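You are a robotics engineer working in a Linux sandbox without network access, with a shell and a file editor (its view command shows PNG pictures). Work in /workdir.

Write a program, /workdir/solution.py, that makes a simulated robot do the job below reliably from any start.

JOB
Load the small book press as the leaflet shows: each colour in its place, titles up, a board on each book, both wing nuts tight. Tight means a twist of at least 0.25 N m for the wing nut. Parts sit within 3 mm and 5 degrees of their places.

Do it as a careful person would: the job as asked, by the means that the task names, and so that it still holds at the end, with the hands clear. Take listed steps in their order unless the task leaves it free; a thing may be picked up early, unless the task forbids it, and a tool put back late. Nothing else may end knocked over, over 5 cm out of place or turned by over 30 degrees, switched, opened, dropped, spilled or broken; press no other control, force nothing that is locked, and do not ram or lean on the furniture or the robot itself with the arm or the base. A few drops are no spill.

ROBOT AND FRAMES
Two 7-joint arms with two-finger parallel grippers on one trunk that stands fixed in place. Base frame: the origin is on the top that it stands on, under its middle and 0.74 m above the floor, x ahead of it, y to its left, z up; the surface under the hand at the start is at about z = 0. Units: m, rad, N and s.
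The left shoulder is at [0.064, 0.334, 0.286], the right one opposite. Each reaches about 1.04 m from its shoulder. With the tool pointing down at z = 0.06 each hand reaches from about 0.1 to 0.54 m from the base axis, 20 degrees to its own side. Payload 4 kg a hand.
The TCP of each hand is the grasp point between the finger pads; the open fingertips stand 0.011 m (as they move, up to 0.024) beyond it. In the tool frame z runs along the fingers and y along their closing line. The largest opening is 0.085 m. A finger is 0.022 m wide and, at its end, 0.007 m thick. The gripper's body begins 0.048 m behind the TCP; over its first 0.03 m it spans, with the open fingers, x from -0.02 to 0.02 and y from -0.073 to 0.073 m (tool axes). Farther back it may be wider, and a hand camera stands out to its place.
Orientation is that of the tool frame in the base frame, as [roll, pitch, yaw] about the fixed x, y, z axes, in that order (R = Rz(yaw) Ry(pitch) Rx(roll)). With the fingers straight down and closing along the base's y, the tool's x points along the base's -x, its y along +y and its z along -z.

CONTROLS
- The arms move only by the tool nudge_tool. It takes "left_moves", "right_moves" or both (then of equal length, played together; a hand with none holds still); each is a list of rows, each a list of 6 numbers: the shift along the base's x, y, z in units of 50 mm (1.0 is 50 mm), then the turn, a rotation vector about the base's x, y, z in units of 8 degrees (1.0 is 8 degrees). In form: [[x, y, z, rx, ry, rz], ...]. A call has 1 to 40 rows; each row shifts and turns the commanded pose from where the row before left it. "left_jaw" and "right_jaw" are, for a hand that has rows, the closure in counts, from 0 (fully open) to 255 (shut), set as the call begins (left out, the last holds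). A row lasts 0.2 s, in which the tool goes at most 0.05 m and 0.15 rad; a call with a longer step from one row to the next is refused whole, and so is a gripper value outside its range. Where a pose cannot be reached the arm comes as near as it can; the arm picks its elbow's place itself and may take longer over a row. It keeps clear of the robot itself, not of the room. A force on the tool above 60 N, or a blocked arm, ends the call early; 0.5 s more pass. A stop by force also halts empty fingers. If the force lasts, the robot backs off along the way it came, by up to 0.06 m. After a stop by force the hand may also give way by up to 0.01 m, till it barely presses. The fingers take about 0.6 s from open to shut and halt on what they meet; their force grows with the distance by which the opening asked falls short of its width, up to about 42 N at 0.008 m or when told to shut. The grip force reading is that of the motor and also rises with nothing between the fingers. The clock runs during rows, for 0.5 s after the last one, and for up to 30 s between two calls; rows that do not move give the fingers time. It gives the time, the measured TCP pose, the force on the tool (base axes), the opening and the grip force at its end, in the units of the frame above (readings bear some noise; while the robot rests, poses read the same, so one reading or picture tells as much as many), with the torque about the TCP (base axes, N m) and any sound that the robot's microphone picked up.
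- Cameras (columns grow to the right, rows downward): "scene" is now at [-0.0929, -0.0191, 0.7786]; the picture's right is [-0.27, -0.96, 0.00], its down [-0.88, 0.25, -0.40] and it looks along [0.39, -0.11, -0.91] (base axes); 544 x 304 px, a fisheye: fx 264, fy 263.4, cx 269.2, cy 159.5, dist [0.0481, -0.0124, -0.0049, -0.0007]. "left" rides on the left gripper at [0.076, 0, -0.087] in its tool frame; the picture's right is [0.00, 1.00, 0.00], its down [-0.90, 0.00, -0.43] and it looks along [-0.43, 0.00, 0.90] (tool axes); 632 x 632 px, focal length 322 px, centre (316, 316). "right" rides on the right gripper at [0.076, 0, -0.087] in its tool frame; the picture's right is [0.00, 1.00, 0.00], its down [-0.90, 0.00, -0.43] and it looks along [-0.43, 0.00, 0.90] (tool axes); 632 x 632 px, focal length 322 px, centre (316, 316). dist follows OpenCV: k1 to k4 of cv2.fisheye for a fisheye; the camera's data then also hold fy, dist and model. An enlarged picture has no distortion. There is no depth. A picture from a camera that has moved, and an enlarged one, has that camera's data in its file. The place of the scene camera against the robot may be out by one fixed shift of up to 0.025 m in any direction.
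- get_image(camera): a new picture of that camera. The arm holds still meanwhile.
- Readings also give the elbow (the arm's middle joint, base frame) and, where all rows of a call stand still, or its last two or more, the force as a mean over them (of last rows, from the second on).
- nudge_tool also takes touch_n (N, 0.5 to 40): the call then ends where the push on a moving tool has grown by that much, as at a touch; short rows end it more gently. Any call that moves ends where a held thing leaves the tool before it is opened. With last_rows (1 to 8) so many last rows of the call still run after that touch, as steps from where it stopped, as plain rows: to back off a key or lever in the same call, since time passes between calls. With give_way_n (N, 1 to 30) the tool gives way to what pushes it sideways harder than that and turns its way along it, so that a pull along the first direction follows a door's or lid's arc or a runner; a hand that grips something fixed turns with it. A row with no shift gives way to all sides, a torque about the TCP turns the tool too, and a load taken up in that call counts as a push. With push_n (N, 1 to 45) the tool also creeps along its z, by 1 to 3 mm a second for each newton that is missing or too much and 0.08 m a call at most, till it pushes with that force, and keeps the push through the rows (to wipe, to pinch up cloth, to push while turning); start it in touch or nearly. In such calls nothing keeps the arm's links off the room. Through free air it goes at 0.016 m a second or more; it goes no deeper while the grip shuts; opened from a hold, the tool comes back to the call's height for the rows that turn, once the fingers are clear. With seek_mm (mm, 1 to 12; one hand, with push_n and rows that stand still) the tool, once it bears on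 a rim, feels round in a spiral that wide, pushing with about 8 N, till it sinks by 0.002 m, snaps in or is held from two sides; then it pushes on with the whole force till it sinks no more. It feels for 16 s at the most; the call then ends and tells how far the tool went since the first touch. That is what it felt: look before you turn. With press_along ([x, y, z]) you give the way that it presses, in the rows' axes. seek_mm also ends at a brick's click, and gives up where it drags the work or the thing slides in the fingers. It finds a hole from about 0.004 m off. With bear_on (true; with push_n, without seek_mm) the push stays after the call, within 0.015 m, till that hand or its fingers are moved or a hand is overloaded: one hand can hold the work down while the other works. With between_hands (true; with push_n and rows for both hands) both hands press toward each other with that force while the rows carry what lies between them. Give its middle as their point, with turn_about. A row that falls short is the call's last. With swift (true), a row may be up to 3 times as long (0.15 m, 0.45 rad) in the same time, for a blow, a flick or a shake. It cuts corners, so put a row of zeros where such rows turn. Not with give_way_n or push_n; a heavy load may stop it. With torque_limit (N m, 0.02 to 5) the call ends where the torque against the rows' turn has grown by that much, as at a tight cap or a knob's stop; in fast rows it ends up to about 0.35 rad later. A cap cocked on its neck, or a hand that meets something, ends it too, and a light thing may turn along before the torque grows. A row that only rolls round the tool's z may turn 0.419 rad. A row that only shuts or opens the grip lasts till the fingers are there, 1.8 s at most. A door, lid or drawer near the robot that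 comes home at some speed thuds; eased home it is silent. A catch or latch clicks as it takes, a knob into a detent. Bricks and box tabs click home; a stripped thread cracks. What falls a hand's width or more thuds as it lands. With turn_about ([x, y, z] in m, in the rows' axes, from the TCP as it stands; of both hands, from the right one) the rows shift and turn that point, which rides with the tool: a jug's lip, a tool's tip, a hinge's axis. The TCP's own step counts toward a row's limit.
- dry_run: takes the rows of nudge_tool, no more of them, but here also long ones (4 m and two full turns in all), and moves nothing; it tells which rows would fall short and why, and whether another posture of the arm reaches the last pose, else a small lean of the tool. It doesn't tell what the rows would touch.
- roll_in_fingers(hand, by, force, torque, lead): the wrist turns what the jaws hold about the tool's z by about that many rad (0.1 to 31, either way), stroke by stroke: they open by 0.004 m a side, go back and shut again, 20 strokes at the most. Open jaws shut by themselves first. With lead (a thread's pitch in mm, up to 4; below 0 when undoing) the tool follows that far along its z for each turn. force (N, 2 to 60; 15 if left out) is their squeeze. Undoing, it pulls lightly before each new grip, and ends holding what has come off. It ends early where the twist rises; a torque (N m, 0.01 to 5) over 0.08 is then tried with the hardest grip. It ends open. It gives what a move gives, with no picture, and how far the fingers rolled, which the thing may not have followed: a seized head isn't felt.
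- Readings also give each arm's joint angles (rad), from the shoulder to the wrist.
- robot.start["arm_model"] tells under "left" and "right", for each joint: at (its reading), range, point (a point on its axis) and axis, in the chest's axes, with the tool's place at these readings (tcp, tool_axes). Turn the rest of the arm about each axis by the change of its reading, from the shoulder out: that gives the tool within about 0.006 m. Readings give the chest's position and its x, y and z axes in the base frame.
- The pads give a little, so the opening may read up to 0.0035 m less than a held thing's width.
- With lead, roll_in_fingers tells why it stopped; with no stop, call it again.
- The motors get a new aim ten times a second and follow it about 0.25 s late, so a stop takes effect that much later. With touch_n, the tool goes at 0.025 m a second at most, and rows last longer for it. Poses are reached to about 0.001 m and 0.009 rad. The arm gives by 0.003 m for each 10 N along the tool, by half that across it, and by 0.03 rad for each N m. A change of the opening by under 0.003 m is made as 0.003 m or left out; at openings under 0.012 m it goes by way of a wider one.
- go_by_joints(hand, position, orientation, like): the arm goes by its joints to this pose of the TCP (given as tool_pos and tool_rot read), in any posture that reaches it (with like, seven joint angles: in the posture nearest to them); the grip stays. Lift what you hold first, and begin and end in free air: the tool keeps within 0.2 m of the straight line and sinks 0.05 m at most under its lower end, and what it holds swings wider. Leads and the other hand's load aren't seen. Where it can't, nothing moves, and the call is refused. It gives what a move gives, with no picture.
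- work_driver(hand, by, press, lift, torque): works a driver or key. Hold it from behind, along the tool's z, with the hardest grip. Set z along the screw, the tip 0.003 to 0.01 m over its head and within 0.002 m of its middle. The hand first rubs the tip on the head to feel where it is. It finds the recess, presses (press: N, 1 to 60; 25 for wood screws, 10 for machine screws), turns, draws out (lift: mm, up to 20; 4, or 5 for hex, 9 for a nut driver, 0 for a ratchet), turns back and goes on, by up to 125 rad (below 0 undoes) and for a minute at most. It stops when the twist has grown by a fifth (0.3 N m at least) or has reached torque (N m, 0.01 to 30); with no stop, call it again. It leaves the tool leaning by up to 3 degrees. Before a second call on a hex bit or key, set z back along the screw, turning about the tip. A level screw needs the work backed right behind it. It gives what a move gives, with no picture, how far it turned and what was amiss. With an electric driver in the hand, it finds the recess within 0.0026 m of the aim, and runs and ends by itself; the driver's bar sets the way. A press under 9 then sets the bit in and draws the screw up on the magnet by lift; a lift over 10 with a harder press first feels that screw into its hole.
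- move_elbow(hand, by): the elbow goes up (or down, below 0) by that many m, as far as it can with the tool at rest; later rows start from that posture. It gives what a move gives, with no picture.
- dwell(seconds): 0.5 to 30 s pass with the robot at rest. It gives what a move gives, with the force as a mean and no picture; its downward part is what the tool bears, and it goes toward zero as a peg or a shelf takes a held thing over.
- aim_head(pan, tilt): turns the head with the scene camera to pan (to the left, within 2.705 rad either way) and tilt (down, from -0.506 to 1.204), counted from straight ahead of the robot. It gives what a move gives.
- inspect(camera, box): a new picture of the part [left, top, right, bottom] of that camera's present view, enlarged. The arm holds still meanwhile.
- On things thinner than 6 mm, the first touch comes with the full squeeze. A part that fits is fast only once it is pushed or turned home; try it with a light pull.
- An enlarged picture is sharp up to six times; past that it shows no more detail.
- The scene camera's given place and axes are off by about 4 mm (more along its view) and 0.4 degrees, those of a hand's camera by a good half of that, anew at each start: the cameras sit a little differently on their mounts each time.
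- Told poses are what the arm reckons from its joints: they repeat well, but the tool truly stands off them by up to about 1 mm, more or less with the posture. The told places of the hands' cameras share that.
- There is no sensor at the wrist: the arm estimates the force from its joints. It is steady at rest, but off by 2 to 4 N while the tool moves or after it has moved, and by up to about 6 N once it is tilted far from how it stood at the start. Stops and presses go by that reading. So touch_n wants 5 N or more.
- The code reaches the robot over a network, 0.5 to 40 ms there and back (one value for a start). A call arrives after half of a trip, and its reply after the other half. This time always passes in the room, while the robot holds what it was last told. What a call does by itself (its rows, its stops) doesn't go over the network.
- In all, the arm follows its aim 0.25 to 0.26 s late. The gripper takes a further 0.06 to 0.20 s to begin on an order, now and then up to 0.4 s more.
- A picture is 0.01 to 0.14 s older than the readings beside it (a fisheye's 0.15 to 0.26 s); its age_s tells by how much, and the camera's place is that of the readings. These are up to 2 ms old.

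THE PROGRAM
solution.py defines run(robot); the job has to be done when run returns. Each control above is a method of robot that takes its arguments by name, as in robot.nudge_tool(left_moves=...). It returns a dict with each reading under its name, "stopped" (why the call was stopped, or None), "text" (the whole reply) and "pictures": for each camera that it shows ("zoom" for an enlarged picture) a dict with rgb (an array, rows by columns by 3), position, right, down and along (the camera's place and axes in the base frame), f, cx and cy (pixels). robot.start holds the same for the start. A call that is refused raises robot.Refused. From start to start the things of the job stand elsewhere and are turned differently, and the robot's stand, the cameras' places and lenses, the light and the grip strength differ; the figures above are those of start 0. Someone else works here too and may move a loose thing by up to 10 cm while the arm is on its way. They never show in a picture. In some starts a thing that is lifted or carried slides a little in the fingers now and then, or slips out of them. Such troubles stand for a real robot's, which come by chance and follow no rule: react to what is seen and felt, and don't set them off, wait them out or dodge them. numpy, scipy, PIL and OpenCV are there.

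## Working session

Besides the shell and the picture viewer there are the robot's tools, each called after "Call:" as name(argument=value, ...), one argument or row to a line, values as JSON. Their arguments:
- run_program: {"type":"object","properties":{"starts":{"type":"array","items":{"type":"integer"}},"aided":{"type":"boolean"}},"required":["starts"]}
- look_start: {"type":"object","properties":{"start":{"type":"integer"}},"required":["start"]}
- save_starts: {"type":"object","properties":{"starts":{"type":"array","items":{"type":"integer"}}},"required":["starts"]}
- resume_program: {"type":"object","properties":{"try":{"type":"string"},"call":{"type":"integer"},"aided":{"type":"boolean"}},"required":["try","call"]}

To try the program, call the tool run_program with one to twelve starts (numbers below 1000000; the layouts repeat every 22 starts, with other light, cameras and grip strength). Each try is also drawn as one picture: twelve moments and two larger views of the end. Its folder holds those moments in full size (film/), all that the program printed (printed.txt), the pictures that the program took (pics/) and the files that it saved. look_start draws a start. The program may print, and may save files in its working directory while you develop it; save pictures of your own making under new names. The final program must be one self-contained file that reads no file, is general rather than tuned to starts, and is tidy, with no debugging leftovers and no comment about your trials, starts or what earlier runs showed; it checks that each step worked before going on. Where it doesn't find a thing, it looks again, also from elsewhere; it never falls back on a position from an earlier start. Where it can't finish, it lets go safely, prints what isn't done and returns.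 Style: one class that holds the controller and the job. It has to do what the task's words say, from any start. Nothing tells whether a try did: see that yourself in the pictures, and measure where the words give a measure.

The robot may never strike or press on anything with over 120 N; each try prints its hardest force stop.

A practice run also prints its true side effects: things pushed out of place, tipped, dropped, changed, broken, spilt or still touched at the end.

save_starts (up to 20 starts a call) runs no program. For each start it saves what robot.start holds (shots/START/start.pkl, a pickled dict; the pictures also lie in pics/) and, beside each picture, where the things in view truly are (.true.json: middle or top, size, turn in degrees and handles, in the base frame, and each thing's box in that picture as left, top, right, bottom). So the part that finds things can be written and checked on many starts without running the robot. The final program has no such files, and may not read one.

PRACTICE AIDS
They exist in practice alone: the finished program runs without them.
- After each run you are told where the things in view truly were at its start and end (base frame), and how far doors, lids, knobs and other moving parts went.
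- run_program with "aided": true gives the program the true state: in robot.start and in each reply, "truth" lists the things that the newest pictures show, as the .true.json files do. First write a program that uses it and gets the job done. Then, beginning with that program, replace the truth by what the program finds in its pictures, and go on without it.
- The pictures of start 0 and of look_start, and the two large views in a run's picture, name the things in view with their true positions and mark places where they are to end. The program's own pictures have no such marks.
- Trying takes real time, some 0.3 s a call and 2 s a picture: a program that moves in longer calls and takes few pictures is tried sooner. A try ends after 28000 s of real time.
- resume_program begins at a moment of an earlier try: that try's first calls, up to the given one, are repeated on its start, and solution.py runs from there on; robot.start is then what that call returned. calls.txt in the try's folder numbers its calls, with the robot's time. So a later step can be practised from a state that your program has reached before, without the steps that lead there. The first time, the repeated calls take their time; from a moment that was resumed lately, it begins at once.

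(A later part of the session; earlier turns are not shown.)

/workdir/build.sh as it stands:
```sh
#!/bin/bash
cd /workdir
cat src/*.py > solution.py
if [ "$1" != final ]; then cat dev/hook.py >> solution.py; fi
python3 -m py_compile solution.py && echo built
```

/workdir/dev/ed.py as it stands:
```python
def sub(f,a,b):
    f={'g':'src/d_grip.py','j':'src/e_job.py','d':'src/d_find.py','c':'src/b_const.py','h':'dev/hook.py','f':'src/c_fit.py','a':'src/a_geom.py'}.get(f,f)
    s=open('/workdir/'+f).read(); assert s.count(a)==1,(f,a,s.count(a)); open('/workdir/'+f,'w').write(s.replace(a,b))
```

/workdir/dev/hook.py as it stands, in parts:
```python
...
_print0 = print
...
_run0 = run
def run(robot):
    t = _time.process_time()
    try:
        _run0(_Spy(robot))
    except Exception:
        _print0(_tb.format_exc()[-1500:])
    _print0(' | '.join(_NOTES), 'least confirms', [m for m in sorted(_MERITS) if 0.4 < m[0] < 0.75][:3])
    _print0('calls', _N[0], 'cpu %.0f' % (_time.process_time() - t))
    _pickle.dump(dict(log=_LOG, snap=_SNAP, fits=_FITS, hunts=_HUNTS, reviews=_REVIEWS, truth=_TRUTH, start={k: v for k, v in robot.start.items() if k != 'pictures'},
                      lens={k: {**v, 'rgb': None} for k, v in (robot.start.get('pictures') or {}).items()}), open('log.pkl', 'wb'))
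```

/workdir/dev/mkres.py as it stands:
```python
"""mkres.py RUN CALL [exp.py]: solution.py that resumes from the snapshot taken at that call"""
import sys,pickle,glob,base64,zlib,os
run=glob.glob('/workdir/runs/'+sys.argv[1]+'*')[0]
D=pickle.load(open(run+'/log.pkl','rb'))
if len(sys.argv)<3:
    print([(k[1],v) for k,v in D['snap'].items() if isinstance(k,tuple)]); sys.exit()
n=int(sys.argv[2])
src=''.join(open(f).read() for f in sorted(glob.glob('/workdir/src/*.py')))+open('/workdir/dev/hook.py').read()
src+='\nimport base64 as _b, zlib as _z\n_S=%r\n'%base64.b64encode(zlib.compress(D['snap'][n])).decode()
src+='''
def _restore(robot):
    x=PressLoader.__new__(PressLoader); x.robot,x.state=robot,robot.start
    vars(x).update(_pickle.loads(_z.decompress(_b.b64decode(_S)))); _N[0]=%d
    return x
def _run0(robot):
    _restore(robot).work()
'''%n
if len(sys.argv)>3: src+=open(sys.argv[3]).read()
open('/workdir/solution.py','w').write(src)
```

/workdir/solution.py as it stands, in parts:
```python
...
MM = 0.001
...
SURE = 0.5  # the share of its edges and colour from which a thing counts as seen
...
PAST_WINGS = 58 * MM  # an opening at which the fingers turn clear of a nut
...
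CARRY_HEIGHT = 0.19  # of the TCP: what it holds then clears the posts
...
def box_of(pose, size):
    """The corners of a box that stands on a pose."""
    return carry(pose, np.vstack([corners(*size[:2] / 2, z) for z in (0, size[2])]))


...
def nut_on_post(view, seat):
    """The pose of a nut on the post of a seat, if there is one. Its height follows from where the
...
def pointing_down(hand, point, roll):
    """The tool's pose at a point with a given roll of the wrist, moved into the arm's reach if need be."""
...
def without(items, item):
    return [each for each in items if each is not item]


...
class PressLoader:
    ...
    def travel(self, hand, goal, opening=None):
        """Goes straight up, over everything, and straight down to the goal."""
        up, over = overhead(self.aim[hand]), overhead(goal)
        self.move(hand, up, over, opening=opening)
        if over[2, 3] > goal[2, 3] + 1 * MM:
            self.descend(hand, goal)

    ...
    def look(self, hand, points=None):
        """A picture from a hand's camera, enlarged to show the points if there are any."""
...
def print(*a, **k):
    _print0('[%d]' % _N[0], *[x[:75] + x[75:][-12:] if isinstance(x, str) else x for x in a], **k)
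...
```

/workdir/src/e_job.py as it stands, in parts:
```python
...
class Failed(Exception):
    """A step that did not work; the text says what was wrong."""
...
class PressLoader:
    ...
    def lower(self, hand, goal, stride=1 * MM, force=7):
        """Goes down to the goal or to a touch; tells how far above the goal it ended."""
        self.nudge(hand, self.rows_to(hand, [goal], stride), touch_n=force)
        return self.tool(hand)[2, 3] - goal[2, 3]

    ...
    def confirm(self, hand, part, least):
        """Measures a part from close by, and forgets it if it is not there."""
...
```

```bash
cd /workdir && cp -r src old/src_1250 && python - <<'E'
import sys; sys.path.insert(0,'dev')
from ed import sub
sub('j','''        short = self.lower(hand, goal, 4 * MM)
        if np.linalg.norm(self.confirm(hand, part, SURE)[:3, 3]) > 4 * MM:
            raise Failed(f"the {part.name} has shifted")
        if short > 1.5 * MM:  # a finger stands on something, such as a tray's rim
''','''        short = self.lower(hand, goal, 4 * MM)
        propped = self.state["stopped"] and short > 1.5 * MM  # a finger stands on something, such as a tray's rim
        if np.linalg.norm(self.confirm(hand, part, SURE)[:3, 3]) > 4 * MM:
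            raise Failed(f"the {part.name} has shifted")
        if propped:
''')
sub('j','''            self.blocked += [goal] * (short > 1.5 * MM)
''','''            if propped:
                self.blocked.append(goal)
''')
sub('j','''            except (Failed, self.robot.Refused) as failure:
                print(f"Setback: {failure}.")
''','''            except Exception as failure:  # whatever went wrong, the hand must still let go safely
                print(f"Setback: {failure}.")
''')
E
sed -n '/def work/,$p' src/e_job.py; python dev/mkres.py 070_start131 272; python -c "import ast;ast.parse(open('solution.py').read())"
```

```text
    def work(self):
        while not self.ended:
            step = len(self.loaded) if self.spots else "start"
            self.tries[step] += 1
            try:
                if self.errand:
                    self.recover()
                elif not self.spots:
                    self.prepare()
                elif self.todo:
                    self.load(*self.todo[0])
                else:
                    self.close()
            except Exception as failure:  # whatever went wrong, the hand must still let go safely
                print(f"Setback: {failure}.")
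                self.tries[step] += 4 * (self.errand is None)
            self.ended |= self.tries[step] > 24

    def run(self):
        self.work()
        try:
            if self.errand:
                self.let_go()
            for hand in self.press:
                self.park(hand)
        except (Failed, self.robot.Refused) as failure:
            print(f"The hands are not parked: {failure}.")
        if self.square:
            print("The press is loaded and both wing nuts are tight.")
        elif self.tight:
            print("Not done: the wing nuts are tight, but the boards under the beam were not seen in their places.")
        else:
            print("Not done: " + "".join(f"load the {name}, " for name, _ in self.todo) + "tighten the wing nuts.")


def run(robot):
    PressLoader(robot).run()
```

Call:
resume_program(
  try="070_start131",
  call=272,
)

```text
start 131: the program ran to its end; ended at 1136 s after 350 calls; force stops 0; side effects: none; picture: runs/071_start131/film.png
truly, at the start (base frame, m): small book press middle [0.313, -0.1, 0.066], turned -162.0 degrees; miniature book middle [0.357, 0.157, 0.011], turned -85.0 degrees; pressing board middle [0.272, -0.328, 0.009], turned -92.0 degrees; miniature book middle [0.254, 0.233, 0.011], turned -90.0 degrees; pressing board middle [0.272, -0.41, 0.009], turned -89.0 degrees; miniature book middle [0.264, 0.069, 0.011], turned -86.0 degrees; pressing board middle [0.272, -0.492, 0.009], turned -87.0 degrees; miniature book middle [0.362, 0.075, 0.011], turned -85.0 degrees; pressing board middle [0.37, -0.328, 0.009], turned -92.0 degrees; miniature book middle [0.259, 0.151, 0.011], turned -90.0 degrees; pressing board middle [0.37, -0.41, 0.009], turned -89.0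 degrees; miniature book middle [0.352, 0.239, 0.011], turned -86.0 degrees; pressing board middle [0.37, -0.492, 0.009], turned -87.0 degrees; press beam middle [0.453, -0.41, 0.013], turned -90.0 degrees; steel collar middle [0.435, 0.187, 0.009], turned -87.0 degrees; steel collar middle [0.438, 0.137, 0.009], turned -87.0 degrees
truly, at the end (base frame, m): small book press middle [0.313, -0.1, 0.066], turned -162.0 degrees; miniature book middle [0.353, -0.087, 0.029], turned -162.0 degrees; pressing board middle [0.273, -0.114, 0.04], turned 18.0 degrees; miniature book middle [0.273, -0.113, 0.029], turned -162.0 degrees; pressing board middle [0.353, -0.088, 0.04], turned 18.0 degrees; miniature book middle [0.352, -0.087, 0.052], turned -162.0 degrees; pressing board middle [0.273, -0.114, 0.086], turned 18.0 degrees; miniature book middle [0.274, -0.113, 0.052], turned -162.0 degrees; pressing board middle [0.274, -0.114, 0.063], turned 18.0 degrees; miniature book middle [0.354, -0.087, 0.075], turned -162.0 degrees; pressing board middle [0.353, -0.087, 0.086], turned 18.0 degrees; miniature book middle [0.274, -0.114, 0.075], turned -162.0 degrees; pressing board middle [0.353, -0.087, 0.063], turned 18.0 degrees; press beam middle [0.313, -0.101, 0.1], turned 18.0 degrees; steel collar middle [0.217, -0.132, 0.113], turned -128.0 degrees; steel collar middle [0.411, -0.069, 0.113], turned -98.0 degrees
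g3.2@106 | g2.8@109 | g0.6@99 | g-0.4@171 | T0.55 | g-0.3@165 | T0.58 | boa 0.5,-0.2/0.4/1.00 | boa 0.7,1.2/0.3/1.00 least confirms []
calls 622 cpu 15
```

```bash
cd /workdir && cat dev/tq.py; python dev/tq.py 070_start120 070_start127 070_start121 071_start131; cat runs/070_start120/printed.txt runs/070_start127/printed.txt
```

```text
import pickle,numpy as np,sys,glob
for d in sys.argv[1:]:
  L=pickle.load(open(glob.glob('/workdir/runs/'+d+'*')[0]+'/log.pkl','rb'))
  out=[]; on=False; idle=[]
  for n,name,a,r in L['log']:
    if name!='nudge_tool' or isinstance(r,str): continue
    h='left' if 'left_moves' in a else 'right'
    m=np.array(a[h+'_moves']); s=m.sum(0); t=s[5]*8*np.pi/180; w=r[h+'_grip_width']; T=r[h+'_wrist_torque'][2]; yaw=r[h+'_tool_rot'][2]
    if len(m)==1 and abs(abs(t)-0.03)<1e-3 and w>0.05:
        if not on: out=[]; idle=[]
        on=True; idle.append(T); y0=yaw; continue
    if on:
        if w<0.03: out.append('%s%.2f/%.2f'%('S' if r['stopped'] else 'Q' if 'torque_limit' in a else '',(y0-yaw+0.3)%(2*np.pi)-0.3,T-np.mean(idle)))
        elif s[2]>0.3: on=False; print(d[:3],n,'idle %.2f±%.2f'%(np.mean(idle),np.std(idle)),' '.join(out),'open %.2f'%(T-np.mean(idle)))
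070 631 idle 0.14±0.05 0.00/-0.03 0.00/0.02 S0.67/-0.14 0.71/0.56 0.71/0.27 open -0.34
070 657 idle 0.03±0.04 0.00/-0.02 0.00/-0.06 Q0.81/0.08 3.96/0.18 3.96/0.21 S4.82/0.62 4.82/0.40 open -0.05
070 678 idle -0.04±0.09 -0.00/-0.02 -0.00/-0.15 S0.13/-0.17 0.18/0.25 0.20/0.61 0.21/0.26 open -0.02
070 697 idle 0.08±0.07 0.00/-0.06 0.00/-0.17 S0.13/0.77 0.13/0.73 open -0.08
070 716 idle 0.01±0.09 0.00/0.24 0.00/0.16 S0.16/-0.28 0.20/0.01 0.26/0.59 0.26/0.15 open 0.20
070 735 idle 0.05±0.10 -0.00/-0.16 -0.00/-0.26 S0.12/0.67 0.13/0.35 open -0.03
070 758 idle 0.15±0.04 0.00/-0.06 0.00/-0.05 S0.14/-0.33 0.18/-0.05 0.24/0.13 0.28/0.58 0.28/0.78 open -0.14
070 661 idle -0.04±0.03 0.00/-0.01 0.00/0.02 S2.74/-0.20 2.77/0.53 2.80/0.56 2.80/0.53 open 0.05
070 683 idle -0.02±0.03 0.00/0.04 0.00/0.13 S0.14/-0.16 0.18/0.52 0.20/0.79 0.21/0.32 open 0.03
070 877 idle -0.07±0.08 -0.00/-0.10 -0.00/-0.11 S2.24/-0.27 2.27/0.55 2.28/0.32 open -0.04
070 904 idle -0.16±0.03 0.00/0.05 0.00/-0.10 S0.17/-0.10 0.21/0.13 0.27/0.30 0.29/0.60 0.29/0.44 open -0.07
070 931 idle -0.07±0.04 0.00/0.06 0.00/0.08 Q0.79/0.36 3.94/0.53 3.94/0.51 S4.01/0.55 4.02/0.80 open -0.06
070 610 idle -0.17±0.05 0.00/0.09 0.00/0.06 S0.44/-0.12 0.47/0.80 0.47/0.53 open -0.05
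070 629 idle -0.01±0.08 -0.00/-0.12 -0.00/-0.04 S1.21/-0.24 1.24/0.66 1.25/0.48 open -0.27
071 591 idle 0.06±0.05 0.01/-0.06 0.01/-0.04 S0.58/-0.17 0.62/0.69 0.62/0.41 open -0.10
071 618 idle 0.01±0.03 0.00/0.07 0.00/0.00 Q1.63/0.54 4.78/0.35 4.78/0.33 S4.96/0.56 4.96/0.60 open 0.03
[42] survey 4s 17 least merit 0.70
[156] Setback: the yellow is not where it was seen.
[168] hunt yellow [0.389 0.088] 18s [([0.36, 0.169, 0.004], 1, 0.91)]
[763] The press is loaded and both wing nuts are tight.
g3.3@167 | g2.8@79 | g0.6@145 | g-0.1@149 | T0.42 | g-0.8@28 | T0.52 | g-0.1@114 | T0.43 | g-0.5@119 | T0.75 | g-0.6@108 | T0.37 | g-0.5@119 | T0.51 | g-0.2@99 | T0.68 | boa -0.7,0.6/0.1/1.00 | boa -0.7,1.1/0.3/1.00 least confirms []
calls 763 cpu 47
[44] survey 4s 17 least merit 0.82
[95] Setback: the right hand did not get to its aim (stopped in row 5 (right hanasured one).
[107] hunt board [ 0.376 -0.491] 8s [([0.385, -0.49, 0.003], 1, 0.94)]
[687] Setback: a board under the beam is out of its place.
[938] The press is loaded and both wing nuts are tight.
boa -1.3,0.4/0.3/1.00 | boa 0.8,1.2/0.4/0.81 | boa -0.1,2.2/0.1/1.00 | boa 0.7,2.3/0.3/0.88 | g3.2@96 | g2.7@94 | g0.8@99 | g0.1@9 | T0.55 | g-0.2@131 | T0.55 | boa 0.8,-1.2/0.3/1.00 | boa -2.3,-1.1/0.4/1.00 | g-0.1@125 | g-0.4@35 | g0.1@82 | boa 0.2,-1.1/0.1/1.00 | boa -2.1,-1.0/0.5/0.83 | boa -1.8,-1.2/0.9/0.75 | boa 0.5,-1.0/0.2/1.00 | boa -0.1,-0.0/0.3/1.00 | g2.1@117 | g2.0@35 | g0.6@80 | g-0.3@152 | T0.44 | g-0.7@162 | T0.52 | g-0.2@28 | T0.68 | boa 0.6,0.8/0.7/1.00 | boa -1.5,-0.3/1.1/0.86 least confirms []
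calls 938 cpu 56
```

```bash
cd /workdir && ls runs/070_start127 runs/ | head -40; python - <<'E'
import pickle, numpy as np, glob, os, re
vals=[]
for run in sorted(glob.glob('runs/06[4-9]*_*')+glob.glob('runs/07*_*')+glob.glob('runs/05[8]*_*')):
    if not os.path.exists(run+'/printed.txt'): continue
    t=open(run+'/printed.txt').read()
    m=re.findall(r'T[\d.]+ \| ((?:boa [^|]*\|? ?)+)',t)
    print(run[5:],[re.findall(r'boa (\S+?)/',x) for x in m])
E
```

```text
runs/:
003_start3
004_start0
005_start22
006_start22
007_start3
007_start7
008_start0
009_start0
010_start0
011_start0
012_start0
013_start0
014_start1
015_start2
015_start5
015_start8
016_start8
017_start8
018_start8
019_start8
020_start8
021_start1
021_start3
021_start4
021_start7
022_start10
022_start3
022_start5
022_start6
022_start9
023_start5
024_start11
024_start12
024_start13
024_start5
025_start11
025_start14
025_start15
026_start16
058_start100 [['-1.5,-0.1', '-0.0,1.0']]
058_start101 [['-1.0,1.2', '-0.1,1.9']]
058_start102 [['0.3,0.5', '0.5,0.5']]
058_start103 [['-0.3,-0.4', '0.9,-0.2']]
058_start104 [['0.8,1.3', '0.0,1.0']]
058_start105 [['0.4,-0.4', '1.1,-0.4']]
058_start106 [['0.1,-0.7', '0.7,1.0']]
058_start107 [['-2.0,-0.9', '0.3,0.5']]
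058_start96 [['0.1,1.4', '-1.4,0.5']]
058_start97 [['-0.2,-1.0', '0.4,-0.3']]
058_start98 [['-7.5,8.3', '-0.5,0.8'], ['-0.8,-0.4', '0.0,0.8']]
058_start99 [['-1.4,-2.1', '-1.5,0.7']]
064_start98 []
065_start96 []
066_start97 [['-0.6,-0.7', '-0.0,0.0']]
067_start108 [['4.0,2.9', '4.7,2.7', '0.2,-0.3'], ['0.4,-0.3', '0.8,-0.6']]
067_start109 [['-1.6,-0.4', '-0.3,-0.0']]
067_start110 [['-0.5,1.1', '0.7,1.8']]
067_start111 [['-0.3,0.4', '-1.2,1.2']]
067_start112 [['-0.2,-0.3', '0.2,-0.8']]
067_start113 [['1.1,0.3', '-0.9,1.2']]
067_start114 [['0.2,-1.1', '0.3,0.2']]
067_start115 [['-0.3,-0.9', '0.6,-3.1'], ['-0.3,-1.4', '0.3,-1.6']]
067_start116 [['-0.3,-1.0', '-0.3,-1.8']]
067_start117 [['0.3,1.1', '-0.4,1.4']]
067_start118 [['0.2,1.1', '0.3,1.3']]
067_start119 [['-0.3,-0.4', '-0.5,-0.5', '-0.6,0.1']]
068_start108 []
069_start115 []
070_start120 [['-0.7,0.6', '-0.7,1.1']]
070_start121 [['-0.8,-0.4', '0.7,0.1']]
070_start122 [['-0.9,0.3', '1.8,0.7']]
070_start123 [['0.7,0.7', '0.4,0.3']]
070_start124 [['0.1,-0.0', '-0.1,0.5']]
070_start125 [['-0.1,-0.7', '-2.5,-0.6'], ['1.0,-0.2', '-0.1,0.5']]
070_start126 [['0.1,1.0', '-0.7,0.1']]
070_start127 [['0.8,-1.2', '-2.3,-1.1'], ['0.6,0.8', '-1.5,-0.3']]
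070_start128 [['0.2,-2.1', '-0.4,-0.3']]
070_start129 [['0.3,-0.4', '0.9,0.7', '1.0,-0.6']]
070_start130 [['-1.2,0.1', '0.4,-0.4']]
070_start131 []
071_start131 [['0.5,-0.2', '0.7,1.2']]
```

```bash
cd /workdir && python - <<'E'
import sys; sys.path.insert(0,'dev')
from ed import sub
sub('j','''        self.travel(hand, pointing_down(hand, [*seat[:2, 3], CARRY_HEIGHT + 0.01], 0.7), PAST_WINGS)
        view = self.look(hand, box_of(seat, np.array([0.052, 0.052, 0.03])))
        nut = nut_on_post(view, seat)
        if nut is None:
            self.loaded, self.todo = without(self.loaded, entry), [entry]
            raise Failed("a wing nut is not on its post")
        return nut
''','''        for roll in (0.7, -0.9, 2.2):
            self.travel(hand, pointing_down(hand, [*seat[:2, 3], CARRY_HEIGHT + 0.01], roll), PAST_WINGS)
            nut = nut_on_post(self.look(hand, box_of(seat, np.array([0.052, 0.052, 0.03]))), seat)
            if nut is not None:
                return nut
        self.loaded, self.todo = without(self.loaded, entry), [entry]
        raise Failed("a wing nut is not on its post")
''')
sub('j','''        """Tightens the nuts by turns so that the beam stays level, and does not linger over it:
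        the layers tend to wander while a hand works on a beam that bears on them askew."""''',
'''        """Tightens the nuts by turns so that the beam stays level: one that bears askew can squeeze
        the layers aside."""''')
E
cat >> dev/hook.py <<'E'
_COV = set()
try:
    _sys.monitoring.use_tool_id(1, 'cov')
    def _line(code, line):
        if code.co_filename == _run0.__code__.co_filename: _COV.add(line)
        return _sys.monitoring.DISABLE
    _sys.monitoring.register_callback(1, _sys.monitoring.events.LINE, _line)
    _sys.monitoring.set_events(1, _sys.monitoring.events.LINE)
except Exception as _e:
    _print0('no coverage', _e)
E
sed -i "s/_pickle.dump(dict(log=_LOG,/_pickle.dump(dict(cov=_COV, log=_LOG,/" dev/hook.py && ./build.sh && cp solution.py old/sol_072.py && python -c "import solution"
```

```text
built
```

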